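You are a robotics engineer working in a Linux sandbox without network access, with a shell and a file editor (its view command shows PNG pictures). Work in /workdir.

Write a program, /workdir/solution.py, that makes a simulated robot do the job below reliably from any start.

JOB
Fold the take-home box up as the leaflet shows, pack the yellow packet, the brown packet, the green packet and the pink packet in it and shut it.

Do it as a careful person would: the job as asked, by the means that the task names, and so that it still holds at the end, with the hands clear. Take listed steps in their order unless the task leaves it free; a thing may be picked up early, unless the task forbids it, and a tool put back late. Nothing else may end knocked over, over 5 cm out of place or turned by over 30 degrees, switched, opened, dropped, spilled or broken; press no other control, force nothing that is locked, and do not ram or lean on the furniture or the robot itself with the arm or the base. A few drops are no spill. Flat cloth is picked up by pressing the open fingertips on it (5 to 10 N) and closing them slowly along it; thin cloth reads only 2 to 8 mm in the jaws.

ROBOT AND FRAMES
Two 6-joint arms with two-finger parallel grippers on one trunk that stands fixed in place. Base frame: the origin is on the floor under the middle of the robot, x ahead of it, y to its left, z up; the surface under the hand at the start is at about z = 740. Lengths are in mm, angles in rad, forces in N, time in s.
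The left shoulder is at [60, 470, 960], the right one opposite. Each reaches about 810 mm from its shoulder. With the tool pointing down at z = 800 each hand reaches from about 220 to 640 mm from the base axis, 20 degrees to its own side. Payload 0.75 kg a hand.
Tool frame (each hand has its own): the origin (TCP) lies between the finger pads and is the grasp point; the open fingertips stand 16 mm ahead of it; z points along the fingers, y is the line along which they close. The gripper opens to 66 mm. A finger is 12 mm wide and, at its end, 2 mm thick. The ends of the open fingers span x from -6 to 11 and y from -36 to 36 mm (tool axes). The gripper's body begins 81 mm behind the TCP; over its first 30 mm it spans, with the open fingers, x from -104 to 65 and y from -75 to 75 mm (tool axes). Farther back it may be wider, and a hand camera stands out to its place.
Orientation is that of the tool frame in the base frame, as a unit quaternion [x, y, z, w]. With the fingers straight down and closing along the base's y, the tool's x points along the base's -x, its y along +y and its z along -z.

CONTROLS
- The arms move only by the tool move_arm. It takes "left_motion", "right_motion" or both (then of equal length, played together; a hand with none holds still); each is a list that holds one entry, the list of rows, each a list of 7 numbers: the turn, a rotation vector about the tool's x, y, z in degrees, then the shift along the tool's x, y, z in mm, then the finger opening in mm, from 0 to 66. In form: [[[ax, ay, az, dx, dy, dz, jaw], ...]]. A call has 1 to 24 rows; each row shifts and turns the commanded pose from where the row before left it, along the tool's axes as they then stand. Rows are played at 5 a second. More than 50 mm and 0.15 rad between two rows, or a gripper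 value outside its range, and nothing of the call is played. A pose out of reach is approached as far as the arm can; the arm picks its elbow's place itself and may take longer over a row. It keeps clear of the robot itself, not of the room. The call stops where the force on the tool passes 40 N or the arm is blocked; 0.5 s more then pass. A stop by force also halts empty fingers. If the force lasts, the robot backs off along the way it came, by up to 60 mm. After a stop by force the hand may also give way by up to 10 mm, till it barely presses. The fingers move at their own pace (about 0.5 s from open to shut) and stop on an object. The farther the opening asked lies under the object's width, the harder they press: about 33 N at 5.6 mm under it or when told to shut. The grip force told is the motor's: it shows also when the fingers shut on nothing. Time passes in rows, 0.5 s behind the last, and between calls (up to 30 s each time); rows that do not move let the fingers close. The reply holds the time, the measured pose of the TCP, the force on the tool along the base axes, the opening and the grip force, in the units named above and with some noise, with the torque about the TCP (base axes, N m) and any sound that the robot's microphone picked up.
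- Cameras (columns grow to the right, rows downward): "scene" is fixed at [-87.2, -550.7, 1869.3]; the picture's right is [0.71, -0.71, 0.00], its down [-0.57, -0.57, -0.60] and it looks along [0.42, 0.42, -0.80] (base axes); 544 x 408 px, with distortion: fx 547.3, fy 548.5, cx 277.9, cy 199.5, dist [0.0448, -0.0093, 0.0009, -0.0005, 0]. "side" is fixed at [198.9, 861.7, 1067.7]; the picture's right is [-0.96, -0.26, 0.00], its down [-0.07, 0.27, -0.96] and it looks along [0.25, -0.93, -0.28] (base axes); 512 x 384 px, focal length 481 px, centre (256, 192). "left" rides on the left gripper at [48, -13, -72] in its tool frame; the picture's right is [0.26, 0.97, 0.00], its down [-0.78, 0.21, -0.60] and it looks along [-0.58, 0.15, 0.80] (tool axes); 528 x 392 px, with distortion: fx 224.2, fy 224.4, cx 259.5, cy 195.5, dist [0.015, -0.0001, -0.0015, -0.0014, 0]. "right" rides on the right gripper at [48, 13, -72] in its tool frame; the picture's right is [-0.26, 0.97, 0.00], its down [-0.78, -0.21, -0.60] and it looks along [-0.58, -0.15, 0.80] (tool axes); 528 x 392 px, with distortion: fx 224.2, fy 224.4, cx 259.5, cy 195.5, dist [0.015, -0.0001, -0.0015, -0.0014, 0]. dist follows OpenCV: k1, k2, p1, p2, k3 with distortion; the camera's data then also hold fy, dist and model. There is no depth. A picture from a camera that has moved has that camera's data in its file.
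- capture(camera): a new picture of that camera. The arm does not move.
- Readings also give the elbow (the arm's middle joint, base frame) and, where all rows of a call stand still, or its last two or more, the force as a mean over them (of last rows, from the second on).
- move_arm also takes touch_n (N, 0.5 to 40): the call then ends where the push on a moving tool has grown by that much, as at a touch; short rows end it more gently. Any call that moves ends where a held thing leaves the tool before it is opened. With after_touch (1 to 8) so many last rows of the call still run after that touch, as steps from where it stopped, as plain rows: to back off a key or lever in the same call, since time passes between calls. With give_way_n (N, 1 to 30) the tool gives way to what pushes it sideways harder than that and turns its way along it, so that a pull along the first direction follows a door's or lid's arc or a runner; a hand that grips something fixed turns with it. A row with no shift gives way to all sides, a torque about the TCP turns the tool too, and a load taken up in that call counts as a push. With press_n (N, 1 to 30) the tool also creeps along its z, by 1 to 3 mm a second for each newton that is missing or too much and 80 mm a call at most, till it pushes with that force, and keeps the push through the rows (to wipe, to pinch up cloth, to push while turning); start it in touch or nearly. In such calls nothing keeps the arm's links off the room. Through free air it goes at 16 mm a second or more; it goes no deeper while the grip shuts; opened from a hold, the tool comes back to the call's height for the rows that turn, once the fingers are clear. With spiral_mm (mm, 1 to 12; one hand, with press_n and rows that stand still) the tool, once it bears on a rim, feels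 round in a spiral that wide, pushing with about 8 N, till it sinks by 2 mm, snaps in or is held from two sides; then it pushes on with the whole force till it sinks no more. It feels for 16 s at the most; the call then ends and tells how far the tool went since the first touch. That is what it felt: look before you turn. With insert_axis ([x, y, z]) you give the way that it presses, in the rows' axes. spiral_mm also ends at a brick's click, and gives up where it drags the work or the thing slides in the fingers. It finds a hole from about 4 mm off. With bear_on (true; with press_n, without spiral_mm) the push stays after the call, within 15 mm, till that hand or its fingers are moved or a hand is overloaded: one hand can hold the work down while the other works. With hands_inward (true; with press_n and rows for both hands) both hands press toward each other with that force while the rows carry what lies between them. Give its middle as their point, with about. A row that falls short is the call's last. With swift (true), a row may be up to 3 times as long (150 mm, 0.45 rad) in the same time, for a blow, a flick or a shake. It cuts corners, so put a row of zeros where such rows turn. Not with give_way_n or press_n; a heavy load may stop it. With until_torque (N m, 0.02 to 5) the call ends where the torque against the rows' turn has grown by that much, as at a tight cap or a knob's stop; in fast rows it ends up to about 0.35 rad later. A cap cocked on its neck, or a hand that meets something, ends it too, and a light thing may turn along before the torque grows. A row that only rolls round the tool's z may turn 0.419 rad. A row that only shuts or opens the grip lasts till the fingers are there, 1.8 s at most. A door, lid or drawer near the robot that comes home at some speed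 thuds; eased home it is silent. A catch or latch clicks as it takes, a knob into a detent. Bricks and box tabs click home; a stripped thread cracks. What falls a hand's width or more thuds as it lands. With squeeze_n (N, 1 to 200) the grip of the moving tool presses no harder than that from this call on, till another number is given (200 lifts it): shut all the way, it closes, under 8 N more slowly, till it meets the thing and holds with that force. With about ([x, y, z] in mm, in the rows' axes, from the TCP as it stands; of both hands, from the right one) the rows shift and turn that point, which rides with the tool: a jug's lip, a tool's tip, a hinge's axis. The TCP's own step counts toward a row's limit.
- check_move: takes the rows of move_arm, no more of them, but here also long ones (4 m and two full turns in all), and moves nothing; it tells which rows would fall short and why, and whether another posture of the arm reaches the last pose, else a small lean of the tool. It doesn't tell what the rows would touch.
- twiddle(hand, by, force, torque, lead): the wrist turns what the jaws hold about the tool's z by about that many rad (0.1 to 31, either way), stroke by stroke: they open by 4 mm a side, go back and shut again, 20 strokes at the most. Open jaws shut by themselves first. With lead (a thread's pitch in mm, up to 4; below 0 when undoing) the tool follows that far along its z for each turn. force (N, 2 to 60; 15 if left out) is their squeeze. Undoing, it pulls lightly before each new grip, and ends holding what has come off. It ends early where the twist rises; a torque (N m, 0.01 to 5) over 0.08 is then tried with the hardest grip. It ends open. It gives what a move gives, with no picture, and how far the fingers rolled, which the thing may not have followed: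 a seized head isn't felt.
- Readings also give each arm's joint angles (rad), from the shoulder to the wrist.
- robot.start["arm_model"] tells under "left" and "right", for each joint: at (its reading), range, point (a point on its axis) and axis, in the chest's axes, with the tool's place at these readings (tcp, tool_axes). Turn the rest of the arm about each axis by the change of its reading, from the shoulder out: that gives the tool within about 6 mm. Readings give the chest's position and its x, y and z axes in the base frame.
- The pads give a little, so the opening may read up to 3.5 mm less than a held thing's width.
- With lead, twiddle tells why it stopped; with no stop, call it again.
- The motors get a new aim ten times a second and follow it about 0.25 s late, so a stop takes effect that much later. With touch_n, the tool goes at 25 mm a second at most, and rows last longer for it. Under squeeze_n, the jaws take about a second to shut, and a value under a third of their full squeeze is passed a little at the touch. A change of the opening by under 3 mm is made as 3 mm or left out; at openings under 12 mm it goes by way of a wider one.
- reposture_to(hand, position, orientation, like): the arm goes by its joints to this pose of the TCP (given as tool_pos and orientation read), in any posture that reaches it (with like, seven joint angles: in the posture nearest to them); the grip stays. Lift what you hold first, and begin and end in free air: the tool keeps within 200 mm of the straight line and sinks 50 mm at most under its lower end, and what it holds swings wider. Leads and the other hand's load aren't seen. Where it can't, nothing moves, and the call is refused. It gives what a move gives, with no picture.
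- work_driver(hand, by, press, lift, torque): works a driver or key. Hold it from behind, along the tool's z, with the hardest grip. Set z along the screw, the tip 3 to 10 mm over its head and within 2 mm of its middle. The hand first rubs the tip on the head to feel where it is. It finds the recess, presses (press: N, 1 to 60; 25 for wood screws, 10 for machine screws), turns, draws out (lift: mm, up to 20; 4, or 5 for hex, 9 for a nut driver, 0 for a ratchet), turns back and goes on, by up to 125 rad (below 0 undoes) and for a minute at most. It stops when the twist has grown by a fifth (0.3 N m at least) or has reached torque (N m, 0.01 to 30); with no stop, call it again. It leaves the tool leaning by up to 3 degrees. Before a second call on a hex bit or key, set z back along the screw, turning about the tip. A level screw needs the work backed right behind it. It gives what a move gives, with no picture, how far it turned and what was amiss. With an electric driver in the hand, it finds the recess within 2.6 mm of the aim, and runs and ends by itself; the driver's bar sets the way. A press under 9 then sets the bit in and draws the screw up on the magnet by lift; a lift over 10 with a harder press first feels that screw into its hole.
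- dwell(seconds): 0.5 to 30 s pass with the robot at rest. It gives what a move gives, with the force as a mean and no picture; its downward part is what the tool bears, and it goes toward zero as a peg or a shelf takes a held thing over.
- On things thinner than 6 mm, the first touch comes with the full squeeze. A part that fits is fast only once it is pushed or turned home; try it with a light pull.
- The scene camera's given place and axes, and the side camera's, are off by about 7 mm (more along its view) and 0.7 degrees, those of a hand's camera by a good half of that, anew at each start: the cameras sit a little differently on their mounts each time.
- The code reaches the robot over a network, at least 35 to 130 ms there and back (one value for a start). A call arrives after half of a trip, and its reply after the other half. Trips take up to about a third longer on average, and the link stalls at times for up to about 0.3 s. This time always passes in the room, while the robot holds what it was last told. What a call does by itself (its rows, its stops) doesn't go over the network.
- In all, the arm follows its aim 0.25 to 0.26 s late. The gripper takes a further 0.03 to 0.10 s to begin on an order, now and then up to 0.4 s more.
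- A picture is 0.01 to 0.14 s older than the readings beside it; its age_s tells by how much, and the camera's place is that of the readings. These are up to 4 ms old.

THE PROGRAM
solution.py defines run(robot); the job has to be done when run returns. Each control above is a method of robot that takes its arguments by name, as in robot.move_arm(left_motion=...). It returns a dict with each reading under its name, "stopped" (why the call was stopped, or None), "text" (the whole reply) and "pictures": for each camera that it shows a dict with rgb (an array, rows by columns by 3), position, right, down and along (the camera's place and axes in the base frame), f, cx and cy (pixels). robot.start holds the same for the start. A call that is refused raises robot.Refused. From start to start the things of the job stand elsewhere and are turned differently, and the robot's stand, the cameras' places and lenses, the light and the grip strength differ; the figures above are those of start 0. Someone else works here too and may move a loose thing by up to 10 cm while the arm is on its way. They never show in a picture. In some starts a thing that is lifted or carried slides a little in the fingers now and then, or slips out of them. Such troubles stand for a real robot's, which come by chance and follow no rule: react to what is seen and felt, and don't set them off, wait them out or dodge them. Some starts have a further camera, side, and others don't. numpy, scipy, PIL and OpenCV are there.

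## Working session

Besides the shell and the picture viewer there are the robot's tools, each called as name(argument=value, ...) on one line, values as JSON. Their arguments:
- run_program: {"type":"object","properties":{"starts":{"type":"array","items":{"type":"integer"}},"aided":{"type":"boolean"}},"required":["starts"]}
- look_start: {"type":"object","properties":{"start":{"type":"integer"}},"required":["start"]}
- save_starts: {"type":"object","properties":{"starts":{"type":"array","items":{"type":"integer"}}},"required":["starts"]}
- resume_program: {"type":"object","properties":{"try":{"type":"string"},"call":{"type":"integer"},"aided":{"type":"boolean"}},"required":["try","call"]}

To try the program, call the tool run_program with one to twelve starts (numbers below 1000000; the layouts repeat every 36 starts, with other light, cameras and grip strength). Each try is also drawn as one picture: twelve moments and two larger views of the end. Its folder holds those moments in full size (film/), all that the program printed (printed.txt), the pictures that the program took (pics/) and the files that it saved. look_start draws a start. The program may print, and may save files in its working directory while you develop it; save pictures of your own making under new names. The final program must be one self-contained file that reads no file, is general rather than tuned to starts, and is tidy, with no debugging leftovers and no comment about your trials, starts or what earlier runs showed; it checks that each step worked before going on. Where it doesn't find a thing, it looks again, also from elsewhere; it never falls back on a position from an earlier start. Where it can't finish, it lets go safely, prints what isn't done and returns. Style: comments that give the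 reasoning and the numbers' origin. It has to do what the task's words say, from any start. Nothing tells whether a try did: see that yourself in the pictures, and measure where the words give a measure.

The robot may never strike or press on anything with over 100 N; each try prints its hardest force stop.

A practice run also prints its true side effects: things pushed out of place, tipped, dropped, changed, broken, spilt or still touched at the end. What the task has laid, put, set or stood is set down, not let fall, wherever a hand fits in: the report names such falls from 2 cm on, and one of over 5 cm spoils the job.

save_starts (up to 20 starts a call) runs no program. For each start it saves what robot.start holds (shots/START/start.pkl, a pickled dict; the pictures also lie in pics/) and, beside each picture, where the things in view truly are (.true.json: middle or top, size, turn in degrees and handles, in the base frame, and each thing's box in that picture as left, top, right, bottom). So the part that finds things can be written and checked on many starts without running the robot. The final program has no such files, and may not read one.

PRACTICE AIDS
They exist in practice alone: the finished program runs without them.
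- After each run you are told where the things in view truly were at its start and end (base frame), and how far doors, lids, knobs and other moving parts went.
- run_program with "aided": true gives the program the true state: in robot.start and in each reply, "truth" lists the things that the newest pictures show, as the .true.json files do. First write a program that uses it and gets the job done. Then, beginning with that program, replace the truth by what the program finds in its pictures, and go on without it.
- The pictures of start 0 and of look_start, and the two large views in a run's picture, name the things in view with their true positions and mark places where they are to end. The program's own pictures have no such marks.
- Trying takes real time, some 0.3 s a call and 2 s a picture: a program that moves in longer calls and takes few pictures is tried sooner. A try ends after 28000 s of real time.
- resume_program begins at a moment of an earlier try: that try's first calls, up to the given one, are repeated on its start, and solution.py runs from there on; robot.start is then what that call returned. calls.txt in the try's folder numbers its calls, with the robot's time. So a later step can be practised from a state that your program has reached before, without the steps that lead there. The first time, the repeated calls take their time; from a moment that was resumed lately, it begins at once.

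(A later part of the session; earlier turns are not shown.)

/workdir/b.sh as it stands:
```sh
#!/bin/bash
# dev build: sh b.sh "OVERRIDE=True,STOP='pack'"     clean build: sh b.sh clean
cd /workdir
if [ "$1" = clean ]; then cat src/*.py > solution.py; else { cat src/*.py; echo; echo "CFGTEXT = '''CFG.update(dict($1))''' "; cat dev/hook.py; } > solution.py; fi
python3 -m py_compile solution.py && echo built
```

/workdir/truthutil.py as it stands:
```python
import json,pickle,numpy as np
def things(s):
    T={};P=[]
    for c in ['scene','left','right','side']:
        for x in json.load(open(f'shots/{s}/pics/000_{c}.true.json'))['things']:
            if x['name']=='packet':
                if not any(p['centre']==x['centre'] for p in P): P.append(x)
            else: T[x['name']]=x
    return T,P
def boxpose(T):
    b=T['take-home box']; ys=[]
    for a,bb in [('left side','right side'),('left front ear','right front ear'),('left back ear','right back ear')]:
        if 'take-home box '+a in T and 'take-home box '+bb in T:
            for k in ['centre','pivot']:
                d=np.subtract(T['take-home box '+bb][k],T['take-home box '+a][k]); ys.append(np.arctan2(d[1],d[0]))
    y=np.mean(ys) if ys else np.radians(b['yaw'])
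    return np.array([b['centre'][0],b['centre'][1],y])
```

```bash
cd /workdir && cat src/9c_lid.py; cat dev/hook.py; cat t19.py; cat lib.py
```

```text
# ----------------------------------------------------------------------- the lid and the packing

BACK = PANELS['back wall'].crease
WALL, LID = PANELS['back wall'].length, PANELS['lid'].length
PACKING_U = (57, 19, -19, -57)        # four 30 mm packets side by side, with room for the fingertips


def lid_front(swing):
    """With back wall and lid swung by this much in all (the wall goes first): the middle of the
    lid's front crease, the way along the lid to it, and the way that it moves."""
    along, ahead = arc(V, UP, swing)
    return BACK + arc(V, UP, min(swing, 90))[0] * WALL + along * LID, along, ahead


def behind_lid(swing, lap=35):
    """The left hand's shut fingers behind the lid, reaching `lap` mm past its front crease."""
    (front, _, ahead), axes = lid_front(swing), leaning(42, 90)
    along, normal = arc(V, UP, max(62, swing))
    tip = front - ahead * MID - along * lap - normal * TIP_HALF * abs(axes[:, 0] @ normal)
    return Aim(tip, axes, 0, ahead * (1.4 if swing < 90 else 2))


def astride(gape, flap, lean, force=0.0):
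    """The right hand over the lid's front crease, one finger on the lid and one on the flap."""
    front, _, down = lid_front(180 - gape)
    along, inward = arc(V, UP, 180 - gape + flap)
    low, closing = front + along * 22 - inward * MID, arc(V, UP, lean)[0]
    jaw = (front - down * MID - low) @ down / (closing @ down)
    return Aim(low + closing * jaw / 2, across(lean), jaw, inward * force + down * 1.5)


class Packer(Folder):
    def __init__(self, robot):
        super().__init__(robot)
        self.shut = False

    def swing(self):
        return self.box['back wall'] + self.box['lid']

    def raise_lid(self):
        """Lift lid and back wall by the flap until a finger fits behind, then push them upright."""
        left, right = self.left, self.right
        self.rise(left, 110)
        if self.hold(right, 0, 0, leaning(35, -90), 14):
            self.watch(left, 30, 240, 240)
        swing, flap = self.swing(), self.box['flap']
        self.expect('back wall', 19 if swing < 12 else 40, 0, 70)
        self.expect('lid', 1 if swing < 12 else 5, -8, 30)
        self.expect('flap', flap, 30, 100)
        if swing < 12:
            def at(angle):
                along, ahead = arc(V, UP, angle)
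                lean = min(angle + flap - 88, 8)    # more would be out of the wrist's reach
                return Aim(BACK + along * (WALL + LID) + arc(V, UP, 90 + lean)[0] * 20, across(lean),
                           push=ahead * 1.3 * (angle > swing))

            start = at(swing)
            self.fly({left: start._replace(tip=start.tip - start.axes[:, 2] * 60, jaw=44)})
            self.go(left, start, step=20, learn=True)
            self.go(left, start._replace(jaw=0), still=2)
            self.go(left, *[at(angle) for angle in np.linspace(swing, 62, 12)[1:]])
            self.wait(1.5)
            self.go(left, *[at(angle) for angle in (51, 40, 30)], still=0)
            self.go(left, at(30)._replace(jaw=40), still=2)
            self.go(left, at(30).tip - at(30).axes[:, 2] * 45, still=0)
        else:
            self.get_behind_lid(swing)
            self.go(left, *[behind_lid(angle) for angle in np.arange(swing + 2, 111, 6)], behind_lid(110))
            self.wait(2)
            self.go(left, *[behind_lid(angle)._replace(push=NONE) for angle in (95, 80, 70, 60, 50, 42)], still=0)
            self.go(left, behind_lid(42).tip + V * 60, behind_lid(42).tip + V * 75 + UP * 110, still=0)
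        self.watch(left, 35, 220, 340)

    def get_behind_lid(self, swing):
        aim = behind_lid(swing)._replace(push=NONE)
        self.fly({self.left: aim._replace(tip=vec(0, aim.tip[1] + 75, max(aim.tip[2] + 70, self.tip(self.left)[2] - 40)))})
        self.go(self.left, aim.tip + V * 55 + UP * 5, aim.tip + V * 10 - UP * 6, step=30, learn=True)

    def pack(self, colour):
        """Lay a packet in the next free slot, and see that it lies there."""
        self.stand_by(self.left)
        if self.right.holding:
            self.watch(self.right, 25, 0, 240)
        if colour not in self.packets:
            self.seek_packet(colour)
        slot = vec(*self.box.world(vec(PACKING_U[COLOURS.index(colour)], 5, 0))[:2], self.box.pose[2] + 90)

        def choose(pose):
            obstacles = self.obstacles(colour)
            for grasp, take in ways_to_take(self.right, pose, obstacles, plain=True):
                put = way_to_put(self.right, grasp, slot, obstacles, CARD)
                if put:
                    return grasp, take, put
            return None

        if self.carry(colour, choose, CARD):
            self.watch(self.right, 25, 0, 240)
            self.count_packed()
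        else:               # too far off or too awkward to go straight in
            self.park(colour, [rectangle(self.box, -125, 125, -115, 300)])

    def count_packed(self):
        """Note which packets the latest views show inside the tray."""
        views = [view for view in self.views if view.camera == 'right']
        self.packed = {}
        for colour in COLOURS:
            pose, share = find_packet(colour, views, self.box.pose, CARD)
            if share > 0.4 and (abs(self.box.local(packet_points(pose))[:, :2]) < [95, 90]).all():
                self.packed[colour] = vec(*self.box.local(vec(*pose[:2], TABLE))[:2], pose[2] - self.box.pose[2])
                self.packets.pop(colour, None)

    def shut_lid(self):
        """The left hand swings the lid over; the right one tucks the flap in behind the front
        wall and presses the lid home. One hand always keeps the light box from sliding away."""
        left, right = self.left, self.right
        swing, flap = self.swing(), self.box['flap']
        grip = vec(91.5, -40, 35)
        self.rise(right, 95)
        self.fly({right: Aim(grip + UP * 60, leaning(42, -90), 24)})
        self.go(right, grip, step=20, learn=True)
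        self.go(right, Aim(grip, jaw=0), still=2)
        self.go(right, Aim(grip, push=-UP * 10))
        right.holding = True
        self.expect('back wall', 88, 30, 100)
        self.expect('lid', 67, 0, 100)
        self.get_behind_lid(swing)
        # Towards the end the fingers slide back on the lid, to leave its front to the other hand.
        self.go(left, *[behind_lid(angle, np.interp(angle, [120, 125, 144], [35, 48, 78]))
                        for angle in np.r_[np.arange(swing + 8, 121, 10), 125, 131, 138, 144] if angle > swing])
        right.holding = False
        self.go(right, Aim(grip, jaw=14))
        self.go(right, grip + vec(0, -20, 22), grip + vec(0, -90, 45), still=0)
        self.go(left, behind_lid(150, 84), behind_lid(155, 88))
        self.watch(right, 45, -60, 230)
        if self.box['lid'] < 50:
            raise Trouble("the lid didn't fold over")
        flap = self.box['flap']
        start = astride(24, flap, 12)
        self.fly({right: start._replace(tip=start.tip - start.axes[:, 2] * 50 - V * 20, push=NONE)})
        self.go(right, start.tip - start.axes[:, 2] * 15, learn=True)
        self.go(right, start, astride(20, flap, 15), step=8)
        # The left fingertips go down behind the back wall as a stop.
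        self.go(left, self.box.local(left.aim.tip) + vec(0, 20, 25), Aim(vec(0, 110, 80), leaning(14, 90), 40), still=0)
        self.go(left, vec(0, 99, 12), step=20, learn=True)
        self.go(left, vec(0, 95, 1), Aim(vec(0, 95, 0), push=-UP * 20), step=5)
        left.holding = True
        self.expect('back wall', 88, 30, 100)
        self.expect('lid', 92, 0, 105)
        self.play({right: self.path(right, *[astride(20 - 3 * t, flap + (100 - flap) * t, 15 + 18 * t, 7.5 * t)
                                            for t in np.arange(1, 7) / 6]),
                   left: self.braced(left, -V * 6, 6)}, still=2)
        for gape in (15, 13, 11, 9):
            self.go(right, astride(gape, 100, 35, 7.5))
        end = astride(9, 100, 35)
        self.go(right, Aim(end.tip - V * 4, jaw=end.jaw + 8, push=-UP * 2))
        self.go(right, end.tip + vec(0, -10, 25), Aim(vec(0, -66, 95), across(25), 0), still=0)
        self.go(right, vec(0, -66, 47), Aim(vec(0, -66, 46), push=-UP * 10), step=6, still=3)
        pressed = self.tip(right)[2]
        self.rise(right, 100)
        self.rise(left, 110)
        self.watch(right, 45, -40, 250)
        self.shut = pressed < 51 and self.swing() > 175


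# ------------------------------------------------------------------------------------- the job

class Job(Packer):
    def __init__(self, robot):
        super().__init__(robot)
        self.tries = Counter()
        self.finely_calibrated = False

    def lies_at(self, goal, edge):
        """Whether the box is near enough to a place, with its near flap's edge fit to prise."""
        off = self.box.pose - goal
        catch = -14 < self.table[0] - (self.box.pose[0] - edge) < 5
        return abs(off[0]) < 12 and abs(off[1]) < 14 and abs(off[2]) < 5 and not catch

    def next_step(self):
        """The first thing that the latest look shows to be undone: its name and how to do it."""
        box = self.box
        if self.table is None:
            return 'find the things', self.survey
        if not self.locked:
            goal = self.fitting(TRAY_PLACE, 135)
            if not self.finely_calibrated:
                shapes = work_space(box.pose, goal)
                for colour in sorted(self.packets, key=lambda c: self.packets[c][1]):
                    if Plan(shapes).room(self.packets[colour])[0] < 0:
                        return f'move the {colour} packet aside', lambda: self.park(colour, shapes)
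                if not self.lies_at(goal, 135):
                    return 'slide the box into reach', lambda: self.drag(goal)
                return 'calibrate the arms', self.get_set
            if box['front wall'] < 5:
                for name in ('far side', 'near side'):
                    if not FLAPS[name].low <= box[name] <= FLAPS[name].high and box[name.replace('side', 'back ear')] < 60:
                        return f'fold the {name} up', lambda: self.raise_flap(name)
                for name in ('far back ear', 'near back ear', 'far front ear', 'near front ear'):
                    if box[name] < 76:
                        return f'fold the {name} in', lambda: self.fold_ear(name)
            return 'fold the front wall', self.fold_front
        if self.swing() < 5:
            for name in ('far wing', 'near wing', 'flap'):
                if not FLAPS[name].low <= box[name] <= FLAPS[name].high:
                    goal = self.fitting(LID_PLACE, 121)
                    if not self.lies_at(goal, 121):
                        return 'slide the tray into reach', lambda: self.shift(goal)
                    return f'fold the {name} up', lambda: self.raise_flap(name)
        if self.swing() < 32:
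            return 'raise the lid', self.raise_lid
        for colour in COLOURS:
            if colour not in self.packed:
                return f'pack the {colour} packet', lambda: self.pack(colour)
        if not self.shut:
            return 'shut the lid', self.shut_lid
        return None

    def get_set(self):
        self.fine_calibration()
        self.finely_calibrated = True

    def withdraw(self):
        """Let go of everything, setting a packet down first, and take the hands out of the way."""
        for _ in range(3):
            try:
                if self.carrying and self.right.width > 22:
                    arm = self.right
                    self.play({arm: arm.line(arm.aim, arm.aim._replace(tip=vec(*arm.aim.tip[:2], TABLE + 15)), 10)})
                    self.let_go()
                self.carrying = None
                for arm in (self.left, self.right):
                    arm.holding = arm.lifting = False
                    slack = arm.aim._replace(push=NONE, jaw=max(arm.jaw, arm.width + 10 * (arm.width > 1)))
                    self.play({arm: [slack]}, still=2, squeeze_n=200)
                    if arm.aim.tip[2] < TABLE + 200:
                        self.play({arm: arm.line(slack, slack._replace(tip=slack.tip - slack.axes[:, 2] * 50), 25)})
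                self.stand_by(self.left, self.right)
                return
            except Trouble as trouble:
                print('While withdrawing:', trouble)

    def work(self):
        while step := self.next_step():
            name, action = step
            self.tries[name] += 1
            if self.tries[name] > 8:
                raise GiveUp(f'could not {name}')
            try:
                action()
            except Trouble as trouble:
                print(f'Trouble when trying to {name}: {trouble}')
                self.withdraw()
                if self.table:
                    self.look()


def run(robot):
    job = Job(robot)
    try:
        job.work()
        print('The box is folded, packed and shut.')
    except (GiveUp, Trouble, robot.Refused) as reason:
        print(f'Not done: {reason}.')
    job.withdraw()


# ================================================================== DEV HOOK (never shipped)
import pickle, glob, time, os, traceback
from scipy.spatial import cKDTree
np.set_printoptions(suppress=True, linewidth=220, precision=1)
exec(open('/workdir/dev/geo.py').read())
CFG = dict(OVERRIDE=False, STOP=None, RUN=None, MOVES=True)
exec(CFGTEXT)
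TRUE = {'left side':'near side','right side':'far side','left front ear':'near front ear','right front ear':'far front ear','left back ear':'near back ear','right back ear':'far back ear','front wall':'front wall','wall top':'wall top','inner wall':'inner wall','back wall':'back wall','lid':'lid','left lid wing':'near wing','right lid wing':'far wing','lid flap':'flap'}
def short(n): return ''.join(w[0] for w in n.split()) + ('g' if 'wing' in n else 'l' if n == 'flap' else '')
_LOG = open('log.txt', 'w')
def log(*a): print(*a, file=_LOG, flush=True)
def fmt(v, d=0): return '[' + ' '.join(f'{x:.{d}f}' for x in np.ravel(v)) + ']'
class Spy:
    def __init__(s, robot):
        s.r = robot; s.n = 0; s.start = robot.start; s.Refused = robot.Refused; s.t = robot.start.get('clock', 0)
        s.parts = {}; s.fresh = {}; s.packets = []; s.job = None; s.last = None; s.tbox = None
    def take(s, r):
        s.t = r.get('clock', s.t); s.last = r
        for x in r.get('truth') or []:
            n = x['name'].replace('take-home box', '').strip()
            if n in TRUE: s.parts[TRUE[n]] = x; s.fresh[TRUE[n]] = s.n
            if n == '': s.tbox = x
            if n == 'packet':
                s.packets = [p for p in s.packets if p[0] >= s.n - 3 and norm(np.subtract(p[1]['centre'], x['centre'])) > 6] + [(s.n, x)]
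        m = [l[:200] for l in r.get('text', '').split('\n') if any(w in l for w in ('sound', 'click', 'thud', 'heard', 'reach', 'stopped in')) and not l.startswith('clock')]
        if m or r.get('stopped'): log('     !!', s.n, r.get('stopped'), m[:2])
        return r
    def truebox(s, age=3):
        if not s.tbox: return None
        P = {k: v for k, v in s.parts.items() if s.fresh[k] >= s.n - age}
        ys = [heading(np.subtract(P['far ' + k]['pivot'], P['near ' + k]['pivot'])) for k in ('side', 'wing') if 'far ' + k in P and 'near ' + k in P]
        b = Box(*s.tbox['centre'][:2], np.mean(ys) if ys else s.tbox['yaw'])
        for k, v in s.parts.items(): b[k] = v['now']
        if 'lid' in P and 'back wall' not in P:
            x = b.local(np.array(P['lid']['pivot'])); b['back wall'] = heading([x[1] - 86.5, x[2] - 1.5]); P['back wall'] = 0
        b.fresh = list(P); b.tilt = s.tbox['tilt']
        return b
    def line(s, age=0):
        b = s.truebox(age)
        if b is None: return ''
        return 'T%s%s ' % (fmt(b.pose), '/%d' % b.tilt if b.tilt else '') + ' '.join(f'{short(k)}={b[k]:.0f}' for k in NAMES if k in b.fresh and abs(b[k]) >= 1)
    def __getattr__(s, name):
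        f = getattr(s.r, name)
        def call(**kw):
            s.n += 1
            r = s.take(f(**kw))
            if name == 'capture': r['pictures'][kw['camera']]['call'] = s.n
            return r
        return call
_note = Rig.note
def note(self, reply):
    _note(self, reply)
    if CFG['MOVES'] and self.box is not None:
        import sys
        f = sys._getframe(1); names = []
        while f and len(names) < 1:
            if f.f_code.co_name not in ('play', 'go', 'fly', 'wait', 'rise', 'note', 'play_', '<lambda>'): names.append(f'{f.f_code.co_name}:{f.f_lineno}')
            f = f.f_back
        s = self.robot
        log(f'   {s.n:3d} {s.t:4.0f} {names[0]:20s}', *[f"{a.name[0].upper()}{fmt(self.tip(a))}d{fmt(self.box.axes.T @ (a.pose()[0] - a.aim.tip))}F{fmt(self.box.axes.T @ reply[a.name + '_force'])}w{a.width:.0f}" for a in (self.left, self.right) if self.tip(a)[2] < 200], s.line())
Rig.note = note
_play = Rig.play
def play_(self, paths, **kw):
    g = (99,)
    for i in range(max(len(p) for p in paths.values())):
        H = [handpts(a, *(paths[a][min(i, len(paths[a]) - 1)][:3] if a in paths else (*a.pose(), a.width))) for a in (self.left, self.right)] if i % 2 == 0 else None
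        if H and np.linalg.norm(H[0]['rail'][0] - H[1]['rail'][0]) < 300: g = min(g, gap(*H) + (i,))
    if g[0] < 10: log('     GAP', self.robot.n + 1, g)
    for a, p in paths.items():
        miss = a.solve(p[-1], a.posture(p[-1])[0])[1]
        if miss > 2: log('     MISS', self.robot.n + 1, a.name, round(miss), fmt(p[-1].tip))
    return _play(self, paths, **kw)
Rig.play = play_
_cview = Cameras.view
def cview(self, camera, picture):
    v = _cview(self, camera, picture); v.call = picture.get('call', 0); return v
Cameras.view = cview
def vrec(v): return dict(camera=v.camera, call=v.call, position=v.position, axes=v.axes, white=v.white, told=v.told)
_look = Rig.look
def look_(self, *a, **kw):
    s = self.robot; prior, doubts = copy.deepcopy(self.box), dict(self.doubts); t0 = time.process_time(); err = None
    try: out = _look(self, *a, **kw)
    except Trouble as e: err = e
    b = s.truebox()
    msg = ' '.join(f'{short(k)}={self.box[k]:.0f}' + (('' if abs(self.box[k] - b[k]) < 2.5 else f'({b[k]:.0f})' + ('*' if abs(self.box[k] - b[k]) > 7 else '')) if b and k in b.fresh else '?' * bool(b)) for k in NAMES if abs(self.box[k]) >= 1 or b and abs(b[k]) >= 2)
    log(f'  LOOK {s.n} q={getattr(self, "quality", 0):.2f} cpu{time.process_time() - t0:.1f}', fmt(self.box.pose, 1), 'err' + fmt(self.box.pose - b.pose, 1) if b else '', msg, err or '')
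    pickle.dump(dict(prior=(prior.pose, prior.angles), doubts=doubts, views=[vrec(v) for v in self.views], got=(self.box.pose, self.box.angles), truth=b and (b.pose, b.angles, b.fresh),
                     hands=[(a.pose(), a.width) for a in (self.left, self.right)], packed=dict(getattr(self, 'packed', {})), packets=dict(getattr(self, 'packets', {}))), open(f'look_{s.n:03d}.pkl', 'wb'))
    if CFG['OVERRIDE'] and b:
        if err or norm((self.box.pose - b.pose)[:2]) > 12: self.box.pose = b.pose
        for k in b.fresh: self.box[k] = b[k] if abs(b[k]) > 1 else 0
        self.doubts = {}
    elif err: raise err
    else: return out
Rig.look = look_
def plain(x):
    if isinstance(x, (Arm, Cameras, Box, View)): return {'__c': type(x).__name__, **{k: plain(v) for k, v in x.__dict__.items() if k not in ('tone', 'clear', 'arms')}}
    if isinstance(x, tuple) and hasattr(x, '_fields'): return {'__t': type(x).__name__, 'v': [plain(v) for v in x]}
    if type(x) in (list, tuple): return type(x)(plain(v) for v in x)
    if type(x) is dict: return {k: plain(v) for k, v in x.items()}
    return x
def unplain(x):
    if type(x) is dict and '__c' in x:
        o = object.__new__(globals()[x['__c']]); o.__dict__.update({k: unplain(v) for k, v in x.items() if k != '__c'}); return o
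    if type(x) is dict and '__t' in x: return globals()[x['__t']](*[unplain(v) for v in x['v']])
    if type(x) in (list, tuple): return type(x)(unplain(v) for v in x)
    if type(x) is dict: return {k: unplain(v) for k, v in x.items()}
    return x
def save(job):
    s = job.robot
    pickle.dump(dict(job=plain({k: v for k, v in job.__dict__.items() if k not in ('robot', 'views')}), spy={k: v for k, v in s.__dict__.items() if k not in ('r', 'start', 'Refused', 'job', 'last')}, start0=s.start0), open(f'job_{s.n:03d}.pkl', 'wb'))
_next = Job.next_step
def next_(self):
    step = _next(self); s = self.robot
    log(f'STEP call {s.n} t{s.t:.0f}', step and step[0], '|', s.line(3))
    s.steps.append(step and step[0])
    save(self)
    if step and CFG['STOP'] and any(w in step[0] for w in CFG['STOP'].split('|')) and len(s.steps) > s.first: raise SystemExit
    if step and sum(x == step[0] for x in s.steps[s.first - 1:]) > CFG.get('MAX', 5): print('too many'); raise SystemExit
    return step
Job.next_step = next_
_survey = Bench.survey
def survey_(self):
    _survey(self); s = self.robot; b = s.truebox(9)
    log('  SURVEY', fmt(self.box.pose, 1), b and fmt(self.box.pose - b.pose, 1), 'table', fmt(self.table), 'leaflet', fmt(self.leaflet), {k: fmt(v) for k, v in self.packets.items()}, 'sightings', len(self.cameras.sightings))
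Bench.survey = survey_
_fp = find_packet
def find_packet(colour, views, *a, **kw):
    r = _fp(colour, views, *a, **kw); P = [p[1] for p in SPY.packets]
    t = min(P, key=lambda p: norm(np.subtract(p['centre'][:2], r[0][:2]))) if P else None
    log('  PACKET', SPY.n, colour, fmt(r[0]), '%.2f' % r[1], t and 'err%s z%.0f tilt%d' % (fmt([*(r[0][:2] - t['centre'][:2]), wrap(r[0][2] - t['yaw'], 180)]), t['centre'][2] - TABLE, t['tilt']))
    return r
_print = print
def print(*a, **kw):
    if 'file' not in kw: _print('>>', *a, file=_LOG, flush=True)
    _print(*a, **kw)
_Job, _run = Job, run
def run(robot):
    global SPY, Job
    SPY = s = Spy(robot); s.steps = []; s.first = 1
    if CFG['RUN']:
        files = sorted(glob.glob(f"/workdir/runs/{CFG['RUN']}/job_{CFG['CALL']:03d}.pkl"))
        d = pickle.load(open(files[0], 'rb')); s.__dict__.update(d['spy']); s.start = d['start0']; s.first = len(s.steps); s.steps.pop()
        job = _Job(s); job.__dict__.update(unplain(d['job'])); job.cameras.arms = {'left': job.left, 'right': job.right}
        job.tries.clear()
        Job = lambda robot: job
        if CFG.get('PRE'): globals()['job'] = job
    else: s.start0 = {k: v for k, v in robot.start.items() if k not in ('pictures', 'truth')}
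    try:
        if CFG.get('PRE'): exec(open('/workdir/dev/' + CFG['PRE'] + '.py').read(), globals())
        _run(s)
    except SystemExit: print('STOPPED by hook')
    except Exception: print(traceback.format_exc())
    print(f'calls {s.n} t{s.t:.0f} steps {len(s.steps)} last: {s.steps[-1]} |', s.line(10**6))
from lib import *
# replay looks with the current tracker
import re
for run in sys.argv[1:]:
    run,_,sel=run.partition(':')
    for f in sorted(glob.glob(f'runs/{run}/look_*.pkl')):
        n=int(f[-7:-4])
        if sel and not eval(sel,dict(n=n)): continue
        d=loadlook(run,n); D=dict(d['doubts']); b=d['P']
        if not D: continue
        if 'wall top' in D: D={'front wall':(25,95),'inner wall':(0,100)}
        elif 'inner wall' in D and D['inner wall'][0]<-10: D={'front wall':(0,75),'inner wall':(-6,20)}
        t=time.time(); q,left=track(b,d['V'],D)
        print(run,n,'q%.2f'%q,'%.1fs'%(time.time()-t),(b.pose-d['T'].pose).round(1),cmp(b,d['T']),[short(k) for k in left])
import glob,pickle,json,time,sys,os
os.environ['OPENBLAS_NUM_THREADS']='1'
for _f in sorted(glob.glob('/workdir/src/*.py')): exec(compile(open(_f).read(),_f,'exec'))
from truthutil import things,boxpose
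np.set_printoptions(suppress=True,precision=2,linewidth=200)
def shot(s): return pickle.load(open(f'/workdir/shots/{s}/start.pkl','rb'))
def rgbof(view):
    L=(view.tone+view.white)@np.linalg.inv(np.float32([[1,-0.5,1/3],[0,1,1/3],[-1,-0.5,1/3]]))
    return np.clip(np.exp(L)-6,0,255).astype(np.uint8)
def draw(box,view,z=2,crop=None,label=''):
    im=rgbof(view); im[...,2]=np.where(view.clear<.5,np.maximum(im[...,2],110),im[...,2]); im=cv2.resize(im,None,fx=z,fy=z,interpolation=cv2.INTER_CUBIC)
    if box is not None:
        e=visible_edges(box,view); o,b=edge_offsets(view,e,1.0)
        for p,k in zip(e.pixels,b): cv2.circle(im,tuple(((p+.5)*z).round().astype(int).tolist()),1,(0,255,0) if k>.5 else (255,255,0) if k>.2 else (255,0,0),-1)
    if crop:
        c=np.clip(((view.pixels(box.world(vec(0,60,0))))*z).astype(int)-np.array(crop)//2,0,np.array(im.shape[1::-1])-crop); im=im[c[1]:c[1]+crop[1],c[0]:c[0]+crop[0]]
    im=np.ascontiguousarray(im if view.camera=='scene' else im[::-1,::-1]); cv2.putText(im,label,(3,14),0,.5,(255,0,0),2); return im
def show(ims,cols,f='/workdir/v/m.png'):
    h=max(i.shape[0] for i in ims); w=max(i.shape[1] for i in ims); W=np.zeros((h*((len(ims)+cols-1)//cols),w*cols,3),np.uint8)
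    for k,i in enumerate(ims): W[h*(k//cols):][:i.shape[0],w*(k%cols):][:,:i.shape[1]]=i
    cv2.imwrite(f,W[...,::-1])
from PIL import Image
def short(n): return ''.join(w[0] for w in n.split()) + ('g' if 'wing' in n else 'l' if n == 'flap' else '')
def mkbox(pose,angles): b=Box(*pose); b.angles=np.array(angles,float); return b
import functools
@functools.cache
def picmap(run):
    calls=[int(l.split()[0]) for l in open(f'/workdir/runs/{run}/calls.txt') if l.split()[-1]=='capture']
    pics=sorted((f[:-4] for f in glob.glob(f'/workdir/runs/{run}/pics/*.png') if '/000_' not in f),key=lambda f:int(f.split('/')[-1].split('_')[0]))
    return dict(zip(calls[::-1],pics[::-1]))
def mkview(run,r):
    f=picmap(run)[r['call']]; assert f.endswith(r['camera'])
    p=json.load(open(f+'.json')); p['rgb']=np.array(Image.open(f+'.png').convert('RGB'))
    v=View(r['camera'],p); v.balance(r['white']-v.white); v.position,v.axes,v.told=r['position'],r['axes'],r['told']; return v
def loadlook(run,n):
    d=pickle.load(open(f'/workdir/runs/{run}/look_{n:03d}.pkl','rb'))
    d['V']=[mkview(run,r) for r in d['views']]; d['P']=mkbox(*d['prior']); d['G']=mkbox(*d['got'])
    if d['truth']: d['T']=mkbox(*d['truth'][:2]); d['T'].fresh=d['truth'][2]
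    return d
def cmp(b,T): return ' '.join(f'{short(k)}={b[k]:.0f}'+(('' if abs(b[k]-T[k])<2.5 else f'({T[k]:.0f})'+'*'*int(abs(b[k]-T[k])>7)) if k in T.fresh else '?') for k in NAMES if abs(b[k])>=1 or abs(T[k])>=2)
```

```bash
cd /workdir && sh b.sh "MAX=5" && ls runs | tail -5 && cat runs/049_start20/log.txt | grep -E "STEP|LOOK" | head -50
```

```text
built
049_start20
049_start3
049_start9
050_start3
051_start3
STEP call 0 t0 find the things | 
STEP call 16 t23 move the green packet aside | T[392 44 4] 
STEP call 31 t48 slide the box into reach | T[392 44 4] 
  LOOK 40 q=0.89 cpu0.1 [392.1 40.2 3.5] err[0.1 -3.8 -0.3]  
  LOOK 48 q=0.88 cpu0.2 [378.5 1.0 -0.1] err[-0.5 -3.0 -0.4]  
STEP call 48 t78 calibrate the arms | T[379 4 0] nbe=1
STEP call 58 t90 fold the far side up | T[379 4 0] nbe=1
  LOOK 65 q=0.82 cpu0.1 [377.2 1.4 0.2] err[-1.8 -2.6 -0.1]  
  LOOK 78 q=0.85 cpu0.2 [376.6 0.8 0.4] err[-1.4 -3.2 0.1] fs=17 
STEP call 78 t118 fold the far side up | T[378 4 0] fs=20
  LOOK 93 q=0.84 cpu0.6 [376.4 1.3 0.7] err[-1.6 -2.7 -0.2] fs=93 ffe=-42 fbe=-42 
STEP call 93 t140 fold the near side up | T[378 4 1] fs=93 ffe=-42 fbe=-42
  LOOK 107 q=0.86 cpu0.1 [377.5 0.9 0.3] err[-1.5 -2.1 -0.0] ns=25 fs=93 ffe=-43 fbe=-42 
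STEP call 107 t162 fold the near side up | T[379 3 0] ns=28 nbe=1 fs=93 ffe=-42 fbe=-42
  LOOK 120 q=0.82 cpu0.4 [376.6 0.1 0.0] err[-2.4 -1.9 -0.3] ns=93 nfe=-38 nbe=-20(-39)* fs=91 ffe=-43 fbe=-41 
STEP call 120 t183 fold the far back ear in | T[379 2 0] ns=91 nfe=-39 nbe=-39 fs=93 ffe=-42 fbe=-42
  LOOK 128 q=0.79 cpu0.2 [377.8 0.1 0.1] err[-1.2 -2.9 0.1] ns=91 nfe=-39 nbe=-20? fs=93 ffe=-44 fbe=-41 
  LOOK 142 q=0.74 cpu0.3 [377.5 0.4 0.2] err[-1.5 -2.6 -0.1] ns=90 nfe=-39 nbe=-20(-39)* fs=90(87) ffe=-44 fbe=84 
STEP call 142 t223 fold the near back ear in | T[379 3 0] ns=91 nfe=-39 nbe=-39 fs=87 ffe=-42 fbe=85
  LOOK 155 q=0.80 cpu0.3 [377.1 -0.3 0.3] err[-0.9 -2.3 0.0] ns=88 nfe=-40 nbe=85 fs=87 ffe=-44(-42) fbe=84 
STEP call 155 t252 fold the far front ear in | T[378 2 0] ns=88 nfe=-39 nbe=86 fs=87 ffe=-42 fbe=84
  LOOK 164 q=0.84 cpu0.1 [377.2 0.6 0.3] err[-0.8 -2.4 -0.3] ns=89 nfe=-39 nbe=85 fs=89 ffe=-43 fbe=84 
  LOOK 178 q=0.81 cpu0.4 [376.3 1.6 0.2] err[-0.7 -2.4 -0.1] ns=89 nfe=-39 nbe=85 fs=90 ffe=85 fbe=83 
STEP call 178 t295 fold the near front ear in | T[377 4 0] ns=88 nfe=-39 nbe=86 fs=88 ffe=84 fbe=84
  LOOK 194 q=0.79 cpu0.2 [375.8 2.1 0.2] err[-1.2 -2.9 -0.1] ns=87 nfe=83 nbe=85 fs=90 ffe=85 fbe=82 
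STEP call 194 t338 fold the front wall | T[377 5 0] ns=86 nfe=82 nbe=85 fs=88 ffe=84 fbe=84
  LOOK 202 q=0.78 cpu0.1 [375.8 2.2 0.2] err[-1.2 -2.8 -0.1] ns=86 nfe=83 nbe=85 fs=90 ffe=85 fbe=82(84) 
  LOOK 215 q=0.79 cpu0.3 [375.8 3.1 0.4] err[-1.2 -2.9 0.1] ns=86 nfe=83 nbe=85 fs=90 ffe=85 fbe=81(84) fw=7 
STEP call 215 t366 fold the front wall | T[377 6 0] ns=86 nfe=82 nbe=85 fs=88 ffe=84 fbe=84 fw=6
  LOOK 228 q=0.78 cpu0.3 [375.9 3.4 0.6] err[-1.1 -2.6 -0.1] ns=86 nfe=83 nbe=85 fs=90 ffe=85 fbe=81(84) fw=13 
STEP call 228 t387 fold the front wall | T[377 6 1] ns=86 nfe=82 nbe=85 fs=88 ffe=84 fbe=84 fw=11
  LOOK 236 q=0.79 cpu0.4 [375.7 4.7 0.5] err[-1.3 -1.3 -0.1] ns=85 nfe=82 nbe=84 fs=88 ffe=87 fbe=82(84) fw=47 iw=-4(1) 
STEP call 236 t403 fold the front wall | T[377 6 1] ns=85 nfe=82 nbe=85 fs=87 ffe=84 fbe=84 fw=46 wt=1 iw=1
  LOOK 264 q=0.81 cpu0.5 [375.1 4.9 0.5] err[-0.9 -2.1 -0.1] ns=90 nfe=83(87) nbe=83 fs=90 ffe=87 fbe=81(84) fw=52 wt=71(57)* iw=15(34)* 
STEP call 264 t442 fold the front wall | T[376 7 1] ns=90 nfe=87 nbe=85 fs=90 ffe=87 fbe=84 fw=50 wt=57 iw=34
  LOOK 281 q=0.74 cpu0.5 [375.8 5.9 0.7] err[-1.2 -3.1 0.0] ns=91? nfe=83(87) nbe=83? fs=89? ffe=88 fbe=81? fw=49(42)* wt=7(57)* iw=94(34)* 
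STEP call 281 t469 fold the front wall | T[377 9 1] nfe=87 ffe=87 fw=42 wt=57 iw=34
```

run_program(starts=[20,3,0,7], aided=true)

```text
start 20: the program ran to its end; ended at 394 s after 243 calls; force stops 0; side effects: take home box is still touched; picture: runs/052_start20/film.png
truly, at the start (base frame, mm): take-home box middle [392.0, 44.0, 741.0], turned 4.0 degrees; packet middle [287.0, -279.0, 752.0], turned 111.0 degrees; take-home box inside top [392.0, 46.0, 743.0], turned 4.0 degrees; packet middle [634.0, -286.0, 752.0], turned 125.0 degrees; packet middle [405.0, -251.0, 752.0], turned 139.0 degrees; packet middle [524.0, -243.0, 752.0], turned -102.0 degrees; take-home box left side middle [279.0, 36.0, 741.0], turned to 0.0 degrees (shut 90.0, open 0.0); take-home box back wall middle [385.0, 152.0, 741.0], turned to -0.0 degrees (shut 90.0, open 0.0); take-home box left back ear middle [272.0, 144.0, 741.0], turned to 0.0 degrees (shut 90.0, open 0.0); take-home box inner wall middle [403.0, -113.0, 741.0], turned to 0.0 degrees (shut 90.0, open 0.0); take-home box front wall middle [400.0, -64.0, 741.0], turned to -0.0 degrees (shut 90.0, open 0.0); take-home box left front ear middle [287.0, -74.0, 741.0], turned to -0.0 degrees (shut 90.0, open 0.0); take-home box right side middle [505.0, 52.0, 741.0], turned to 0.0 degrees (shut 90.0, open 0.0); take-home box wall top middle [401.0, -89.0, 741.0], turned to -0.0 degrees (shut 90.0, open 0.0); take-home box right back ear middle [498.0, 159.0, 741.0], turned to 0.0 degrees (shut 90.0, open 0.0); take-home box lid middle [378.0, 255.0, 741.0], turned to 0.0 degrees (shut 90.0, open 0.0)
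truly, at the end (base frame, mm): take-home box middle [377.0, 7.0, 741.0], turned 2.0 degrees; packet middle [287.0, -279.0, 752.0], turned 111.0 degrees; take-home box inside top [377.0, 8.0, 743.0], turned 2.0 degrees; packet middle [634.0, -286.0, 752.0], turned 125.0 degrees; packet middle [394.0, -253.0, 752.0], turned -179.0 degrees; packet middle [524.0, -243.0, 752.0], turned -102.0 degrees; take-home box back wall middle [373.0, 115.0, 742.0], turned to 0.2 degrees (shut 90.0, open 0.0); take-home box right back ear middle [442.0, 95.0, 764.0], turned to 83.9 degrees (shut 90.0, open 0.0); take-home box left back ear middle [305.0, 89.0, 765.0], turned to 85.4 degrees (shut 90.0, open 0.0); take-home box right side middle [469.0, 10.0, 763.0], turned to 87.8 degrees (shut 90.0, open 0.0); take-home box left side middle [284.0, 4.0, 763.0], turned to 85.6 degrees (shut 90.0, open 0.0); take-home box inner wall middle [382.0, -149.0, 755.0], turned to 0.0 degrees (shut 90.0, open 0.0); take-home box wall top middle [381.0, -126.0, 748.0], turned to 7.0 degrees (shut 90.0, open 0.0); take-home box front wall middle [381.0, -101.0, 744.0], turned to 7.9 degrees (shut 90.0, open 0.0); take-home box right front ear middle [445.0, -77.0, 764.0], turned to 84.5 degrees (shut 90.0, open 0.0); take-home box left front ear middle [314.0, -81.0, 765.0], turned to 84.7 degrees (shut 90.0, open 0.0)
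truly, parts that move: take-home box left side turns from 90 (shut) to 0 (open) degrees: 0 at the start, 0 to 159.6 on the way, 85.6 at the end; take-home box back wall turns from 90 (shut) to 0 (open) degrees: -0 at the start, -1 to 0.5 on the way, 0.2 at the end; take-home box left back ear turns from 90 (shut) to 0 (open) degrees: 0 at the start, -74.9 to 150.5 on the way, 85.4 at the end; take-home box inner wall turns from 90 (shut) to 0 (open) degrees: 0 at the start, -1.5 to 12.7 on the way, 0 at the end; take-home box front wall turns from 90 (shut) to 0 (open) degrees: -0 at the start, -0 to 27.2 on the way, 7.9 at the end; take-home box left front ear turns from 90 (shut) to 0 (open) degrees: -0 at the start, -74.9 to 149.2 on the way, 84.7 at the end; take-home box right side turns from 90 (shut) to 0 (open) degrees: 0 at the start, 0 to 160.6 on the way, 87.8 at the end; take-home box wall top turns from 90 (shut) to 0 (open) degrees: -0 at the start, -1.1 to 22.2 on the way, 7 at the end
too many
STOPPED by hook
calls 243 t394 steps 18 last: fold the front wall | T[377 7 2] ns=86 nfe=85 nbe=85 fs=88 ffe=84 fbe=84 fw=8 wt=7

start 3: the program ran to its end; ended at 512 s after 323 calls; force stops 0; side effects: take home box is still touched; picture: runs/052_start3/film.png
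truly, at the start (base frame, mm): take-home box middle [365.0, 58.0, 742.0], turned -2.0 degrees; packet middle [273.0, -216.0, 752.0], turned -79.0 degrees; take-home box inside top [365.0, 60.0, 743.0], turned -2.0 degrees; packet middle [385.0, -184.0, 752.0], turned -80.0 degrees; packet middle [472.0, -220.0, 752.0], turned -82.0 degrees; packet middle [602.0, -143.0, 752.0], turned 8.0 degrees; take-home box back wall middle [369.0, 166.0, 742.0], turned to -0.1 degrees (shut 90.0, open 0.0); take-home box left side middle [252.0, 63.0, 742.0], turned to -0.0 degrees (shut 90.0, open 0.0); take-home box left back ear middle [256.0, 170.0, 742.0], turned to 0.0 degrees (shut 90.0, open 0.0); take-home box right side middle [478.0, 54.0, 742.0], turned to -0.0 degrees (shut 90.0, open 0.0); take-home box front wall middle [361.0, -50.0, 742.0], turned to -0.0 degrees (shut 90.0, open 0.0); take-home box right back ear middle [482.0, 161.0, 742.0], turned to 0.0 degrees (shut 90.0, open 0.0); take-home box wall top middle [360.0, -75.0, 742.0], turned to 0.0 degrees (shut 90.0, open 0.0); take-home box left front ear middle [248.0, -48.0, 742.0], turned to -0.0 degrees (shut 90.0, open 0.0); take-home box lid middle [373.0, 269.0, 741.0], turned to 0.1 degrees (shut 90.0, open 0.0); take-home box inner wall middle [359.0, -99.0, 742.0], turned to 0.0 degrees (shut 90.0, open 0.0)
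truly, at the end (base frame, mm): take-home box middle [400.0, -65.0, 741.0], turned -26.0 degrees; packet middle [271.0, -217.0, 752.0], turned 135.0 degrees; take-home box inside top [401.0, -64.0, 743.0], turned -26.0 degrees; packet middle [518.0, -248.0, 752.0], turned 59.0 degrees; packet middle [462.0, -229.0, 752.0], turned 59.0 degrees; packet middle [630.0, -262.0, 752.0], turned 29.0 degrees; take-home box back wall middle [448.0, 32.0, 742.0], turned to 0.3 degrees (shut 90.0, open 0.0); take-home box left back ear middle [378.0, 41.0, 763.0], turned to 84.5 degrees (shut 90.0, open 0.0); take-home box right back ear middle [498.0, -18.0, 763.0], turned to 84.7 degrees (shut 90.0, open 0.0); take-home box left side middle [318.0, -25.0, 763.0], turned to 89.9 degrees (shut 90.0, open 0.0); take-home box right side middle [483.0, -105.0, 763.0], turned to 89.8 degrees (shut 90.0, open 0.0); take-home box inner wall middle [345.0, -178.0, 788.0], turned to 22.5 degrees (shut 90.0, open 0.0); take-home box left front ear middle [305.0, -114.0, 763.0], turned to 84.8 degrees (shut 90.0, open 0.0); take-home box right front ear middle [420.0, -171.0, 763.0], turned to 84.2 degrees (shut 90.0, open 0.0); take-home box wall top middle [345.0, -178.0, 764.0], turned to 44.1 degrees (shut 90.0, open 0.0); take-home box front wall middle [354.0, -160.0, 751.0], turned to 26.4 degrees (shut 90.0, open 0.0)
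truly, parts that move: take-home box back wall turns from 90 (shut) to 0 (open) degrees: -0.1 at the start, -1.8 to 6.8 on the way, 0.3 at the end; take-home box left side turns from 90 (shut) to 0 (open) degrees: -0 at the start, -0 to 158.4 on the way, 89.9 at the end; take-home box left back ear turns from 90 (shut) to 0 (open) degrees: 0 at the start, -70.8 to 149.6 on the way, 84.5 at the end; take-home box right side turns from 90 (shut) to 0 (open) degrees: -0 at the start, -0 to 160.5 on the way, 89.8 at the end; take-home box front wall turns from 90 (shut) to 0 (open) degrees: -0 at the start, -0 to 90.6 on the way, 26.4 at the end; take-home box right back ear turns from 90 (shut) to 0 (open) degrees: 0 at the start, -77.6 to 150.3 on the way, 84.7 at the end; take-home box wall top turns from 90 (shut) to 0 (open) degrees: 0 at the start, 0 to 97.9 on the way, 44.1 at the end; take-home box left front ear turns from 90 (shut) to 0 (open) degrees: -0 at the start, -70.9 to 149.4 on the way, 84.8 at the end
Trouble when trying to fold the front wall: stopped in row 3 (right hand): the held thing left the tool; the commanded pose is now the measured one
too many
STOPPED by hook
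calls 323 t511 steps 21 last: fold the front wall | T[400 -65 6] ns=90 nfe=85 nbe=84 fs=90 ffe=84 fbe=85 fw=26 wt=44 iw=22

start 0: the program ran to its end; ended at 452 s after 273 calls; force stops 1, the hardest at 40 N; side effects: none; picture: runs/052_start0/film.png
truly, at the start (base frame, mm): take-home box middle [434.0, 80.0, 741.0], turned -3.0 degrees; packet middle [293.0, -255.0, 752.0], turned -106.0 degrees; take-home box inside top [434.0, 82.0, 743.0], turned -3.0 degrees; packet middle [472.0, -328.0, 752.0], turned 8.0 degrees; packet middle [619.0, -212.0, 752.0], turned -97.0 degrees; packet middle [507.0, -196.0, 752.0], turned -46.0 degrees; take-home box left side middle [321.0, 86.0, 741.0], turned to 0.0 degrees (shut 90.0, open 0.0); take-home box left front ear middle [316.0, -25.0, 741.0], turned to -0.0 degrees (shut 90.0, open 0.0); take-home box front wall middle [429.0, -28.0, 741.0], turned to -0.0 degrees (shut 90.0, open 0.0); take-home box wall top middle [428.0, -53.0, 741.0], turned to -0.0 degrees (shut 90.0, open 0.0); take-home box inner wall middle [427.0, -77.0, 741.0], turned to 0.0 degrees (shut 90.0, open 0.0); take-home box left back ear middle [327.0, 193.0, 741.0], turned to 0.0 degrees (shut 90.0, open 0.0); take-home box back wall middle [439.0, 188.0, 741.0], turned to -0.0 degrees (shut 90.0, open 0.0); take-home box right side middle [547.0, 75.0, 741.0], turned to 0.0 degrees (shut 90.0, open 0.0); take-home box right front ear middle [542.0, -35.0, 741.0], turned to -0.0 degrees (shut 90.0, open 0.0); take-home box right back ear middle [552.0, 182.0, 741.0], turned to 0.0 degrees (shut 90.0, open 0.0)
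truly, at the end (base frame, mm): take-home box middle [376.0, 35.0, 742.0], turned 0.0 degrees; packet middle [293.0, -255.0, 752.0], turned -106.0 degrees; take-home box inside top [376.0, 37.0, 743.0], turned 0.0 degrees; packet middle [472.0, -328.0, 752.0], turned 8.0 degrees; packet middle [619.0, -212.0, 752.0], turned -97.0 degrees; packet middle [512.0, -202.0, 752.0], turned -150.0 degrees; take-home box lid flap middle [378.0, 345.0, 742.0], turned to 0.1 degrees (shut 90.0, open 0.0); take-home box lid middle [378.0, 247.0, 741.0], turned to 0.0 degrees (shut 90.0, open 0.0); take-home box inner wall middle [376.0, -61.0, 797.0], turned to 25.8 degrees (shut 90.0, open 0.0); take-home box wall top middle [376.0, -77.0, 779.0], turned to 56.1 degrees (shut 90.0, open 0.0); take-home box left lid wing middle [274.0, 250.0, 742.0], turned to 0.1 degrees (shut 90.0, open 0.0); take-home box front wall middle [376.0, -65.0, 759.0], turned to 51.9 degrees (shut 90.0, open 0.0); take-home box right lid wing middle [481.0, 249.0, 742.0], turned to 0.1 degrees (shut 90.0, open 0.0); take-home box right front ear middle [440.0, -50.0, 763.0], turned to 87.0 degrees (shut 90.0, open 0.0); take-home box left back ear middle [310.0, 121.0, 763.0], turned to 84.8 degrees (shut 90.0, open 0.0); take-home box back wall middle [377.0, 144.0, 741.0], turned to -0.0 degrees (shut 90.0, open 0.0)
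truly, parts that move: take-home box left side turns from 90 (shut) to 0 (open) degrees: 0 at the start, 0 to 158.7 on the way, 89.8 at the end; take-home box left front ear turns from 90 (shut) to 0 (open) degrees: -0 at the start, -72.1 to 149.5 on the way, 87 at the end; take-home box front wall turns from 90 (shut) to 0 (open) degrees: -0 at the start, -0 to 90.6 on the way, 51.9 at the end; take-home box wall top turns from 90 (shut) to 0 (open) degrees: -0 at the start, -1.5 to 98 on the way, 56.1 at the end; take-home box inner wall turns from 90 (shut) to 0 (open) degrees: 0 at the start, -1.6 to 50.4 on the way, 25.8 at the end; take-home box left back ear turns from 90 (shut) to 0 (open) degrees: 0 at the start, -72.1 to 149.8 on the way, 84.8 at the end; take-home box back wall turns from 90 (shut) to 0 (open) degrees: -0 at the start, -1.2 to 4.7 on the way, -0 at the end; take-home box right side turns from 90 (shut) to 0 (open) degrees: 0 at the start, 0 to 160.5 on the way, 89.8 at the end
Trouble when trying to move the pink packet aside: stopped in row 6 (right hand): the held thing left the tool; the commanded pose is now the measured one
Trouble when trying to fold the front wall: stopped in row 3 (right hand): the held thing left the tool; the commanded pose is now the measured one
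Trouble when trying to fold the front wall: stopped in row 2 (left hand): the force on the tool passed its limit at 40 N (the readings are from after the stop); the commanded pose is now the measured one
too many
STOPPED by hook
calls 273 t451 steps 19 last: fold the front wall | T[376 35 -0] ns=90 nfe=87 nbe=85 fs=90 ffe=87 fbe=84 fw=52 wt=56 iw=26

start 7: the program ran to its end; ended at 457 s after 280 calls; force stops 0; side effects: take home box is still touched; picture: runs/052_start7/film.png
truly, at the start (base frame, mm): take-home box middle [417.0, 167.0, 742.0], turned -12.0 degrees; packet middle [335.0, -136.0, 752.0], turned -76.0 degrees; take-home box inside top [418.0, 169.0, 743.0], turned -12.0 degrees; packet middle [462.0, -149.0, 752.0], turned 65.0 degrees; packet middle [558.0, -37.0, 752.0], turned 87.0 degrees; packet middle [603.0, -203.0, 752.0], turned 3.0 degrees; take-home box left front ear middle [284.0, 83.0, 742.0], turned to -0.0 degrees (shut 90.0, open 0.0); take-home box left side middle [307.0, 191.0, 742.0], turned to -0.0 degrees (shut 90.0, open 0.0); take-home box front wall middle [395.0, 61.0, 742.0], turned to -0.0 degrees (shut 90.0, open 0.0); take-home box inner wall middle [385.0, 13.0, 742.0], turned to 0.0 degrees (shut 90.0, open 0.0); take-home box wall top middle [390.0, 37.0, 742.0], turned to 0.0 degrees (shut 90.0, open 0.0); take-home box left back ear middle [329.0, 296.0, 742.0], turned to 0.0 degrees (shut 90.0, open 0.0); take-home box right front ear middle [505.0, 36.0, 742.0], turned to -0.0 degrees (shut 90.0, open 0.0); take-home box back wall middle [440.0, 273.0, 742.0], turned to -0.1 degrees (shut 90.0, open 0.0); take-home box right side middle [528.0, 144.0, 742.0], turned to -0.0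 degrees (shut 90.0, open 0.0); take-home box left lid wing middle [360.0, 398.0, 741.0], turned to 0.0 degrees (shut 90.0, open 0.0)
truly, at the end (base frame, mm): take-home box middle [369.0, 4.0, 741.0], turned -3.0 degrees; packet middle [612.0, -137.0, 752.0], turned 15.0 degrees; take-home box inside top [369.0, 6.0, 743.0], turned -3.0 degrees; packet middle [441.0, -218.0, 752.0], turned -166.0 degrees; packet middle [558.0, -37.0, 752.0], turned 87.0 degrees; packet middle [603.0, -203.0, 752.0], turned 3.0 degrees; take-home box back wall middle [374.0, 112.0, 741.0], turned to 0.2 degrees (shut 90.0, open 0.0); take-home box left back ear middle [305.0, 92.0, 763.0], turned to 85.7 degrees (shut 90.0, open 0.0); take-home box right back ear middle [442.0, 86.0, 764.0], turned to 84.7 degrees (shut 90.0, open 0.0); take-home box left side middle [277.0, 8.0, 763.0], turned to 88.6 degrees (shut 90.0, open 0.0); take-home box right side middle [462.0, 0.0, 763.0], turned to 86.3 degrees (shut 90.0, open 0.0); take-home box inner wall middle [362.0, -153.0, 742.0], turned to 0.6 degrees (shut 90.0, open 0.0); take-home box wall top middle [364.0, -129.0, 742.0], turned to 0.4 degrees (shut 90.0, open 0.0); take-home box front wall middle [365.0, -104.0, 742.0], turned to 0.3 degrees (shut 90.0, open 0.0); take-home box right front ear middle [431.0, -84.0, 765.0], turned to 85.0 degrees (shut 90.0, open 0.0); take-home box left front ear middle [301.0, -79.0, 764.0], turned to 85.2 degrees (shut 90.0, open 0.0)
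truly, parts that move: take-home box left front ear turns from 90 (shut) to 0 (open) degrees: -0 at the start, -70.5 to 149.8 on the way, 85.2 at the end; take-home box left side turns from 90 (shut) to 0 (open) degrees: -0 at the start, -0.1 to 158.2 on the way, 88.6 at the end; take-home box front wall turns from 90 (shut) to 0 (open) degrees: -0 at the start, -0 to 0.7 on the way, 0.3 at the end; take-home box inner wall turns from 90 (shut) to 0 (open) degrees: 0 at the start, -0.6 to 0.6 on the way, 0.6 at the end; take-home box wall top turns from 90 (shut) to 0 (open) degrees: 0 at the start, -0.8 to 0.4 on the way, 0.4 at the end; take-home box left back ear turns from 90 (shut) to 0 (open) degrees: 0 at the start, -70.4 to 150.8 on the way, 85.7 at the end; take-home box right front ear turns from 90 (shut) to 0 (open) degrees: -0 at the start, -78.9 to 149.5 on the way, 85 at the end; take-home box back wall turns from 90 (shut) to 0 (open) degrees: -0.1 at the start, -0.6 to 1.2 on the way, 0.2 at the end
too many
STOPPED by hook
calls 280 t456 steps 20 last: fold the front wall | T[369 4 -3] ns=89 nfe=85 nbe=86 fs=86 ffe=85 fbe=85
```

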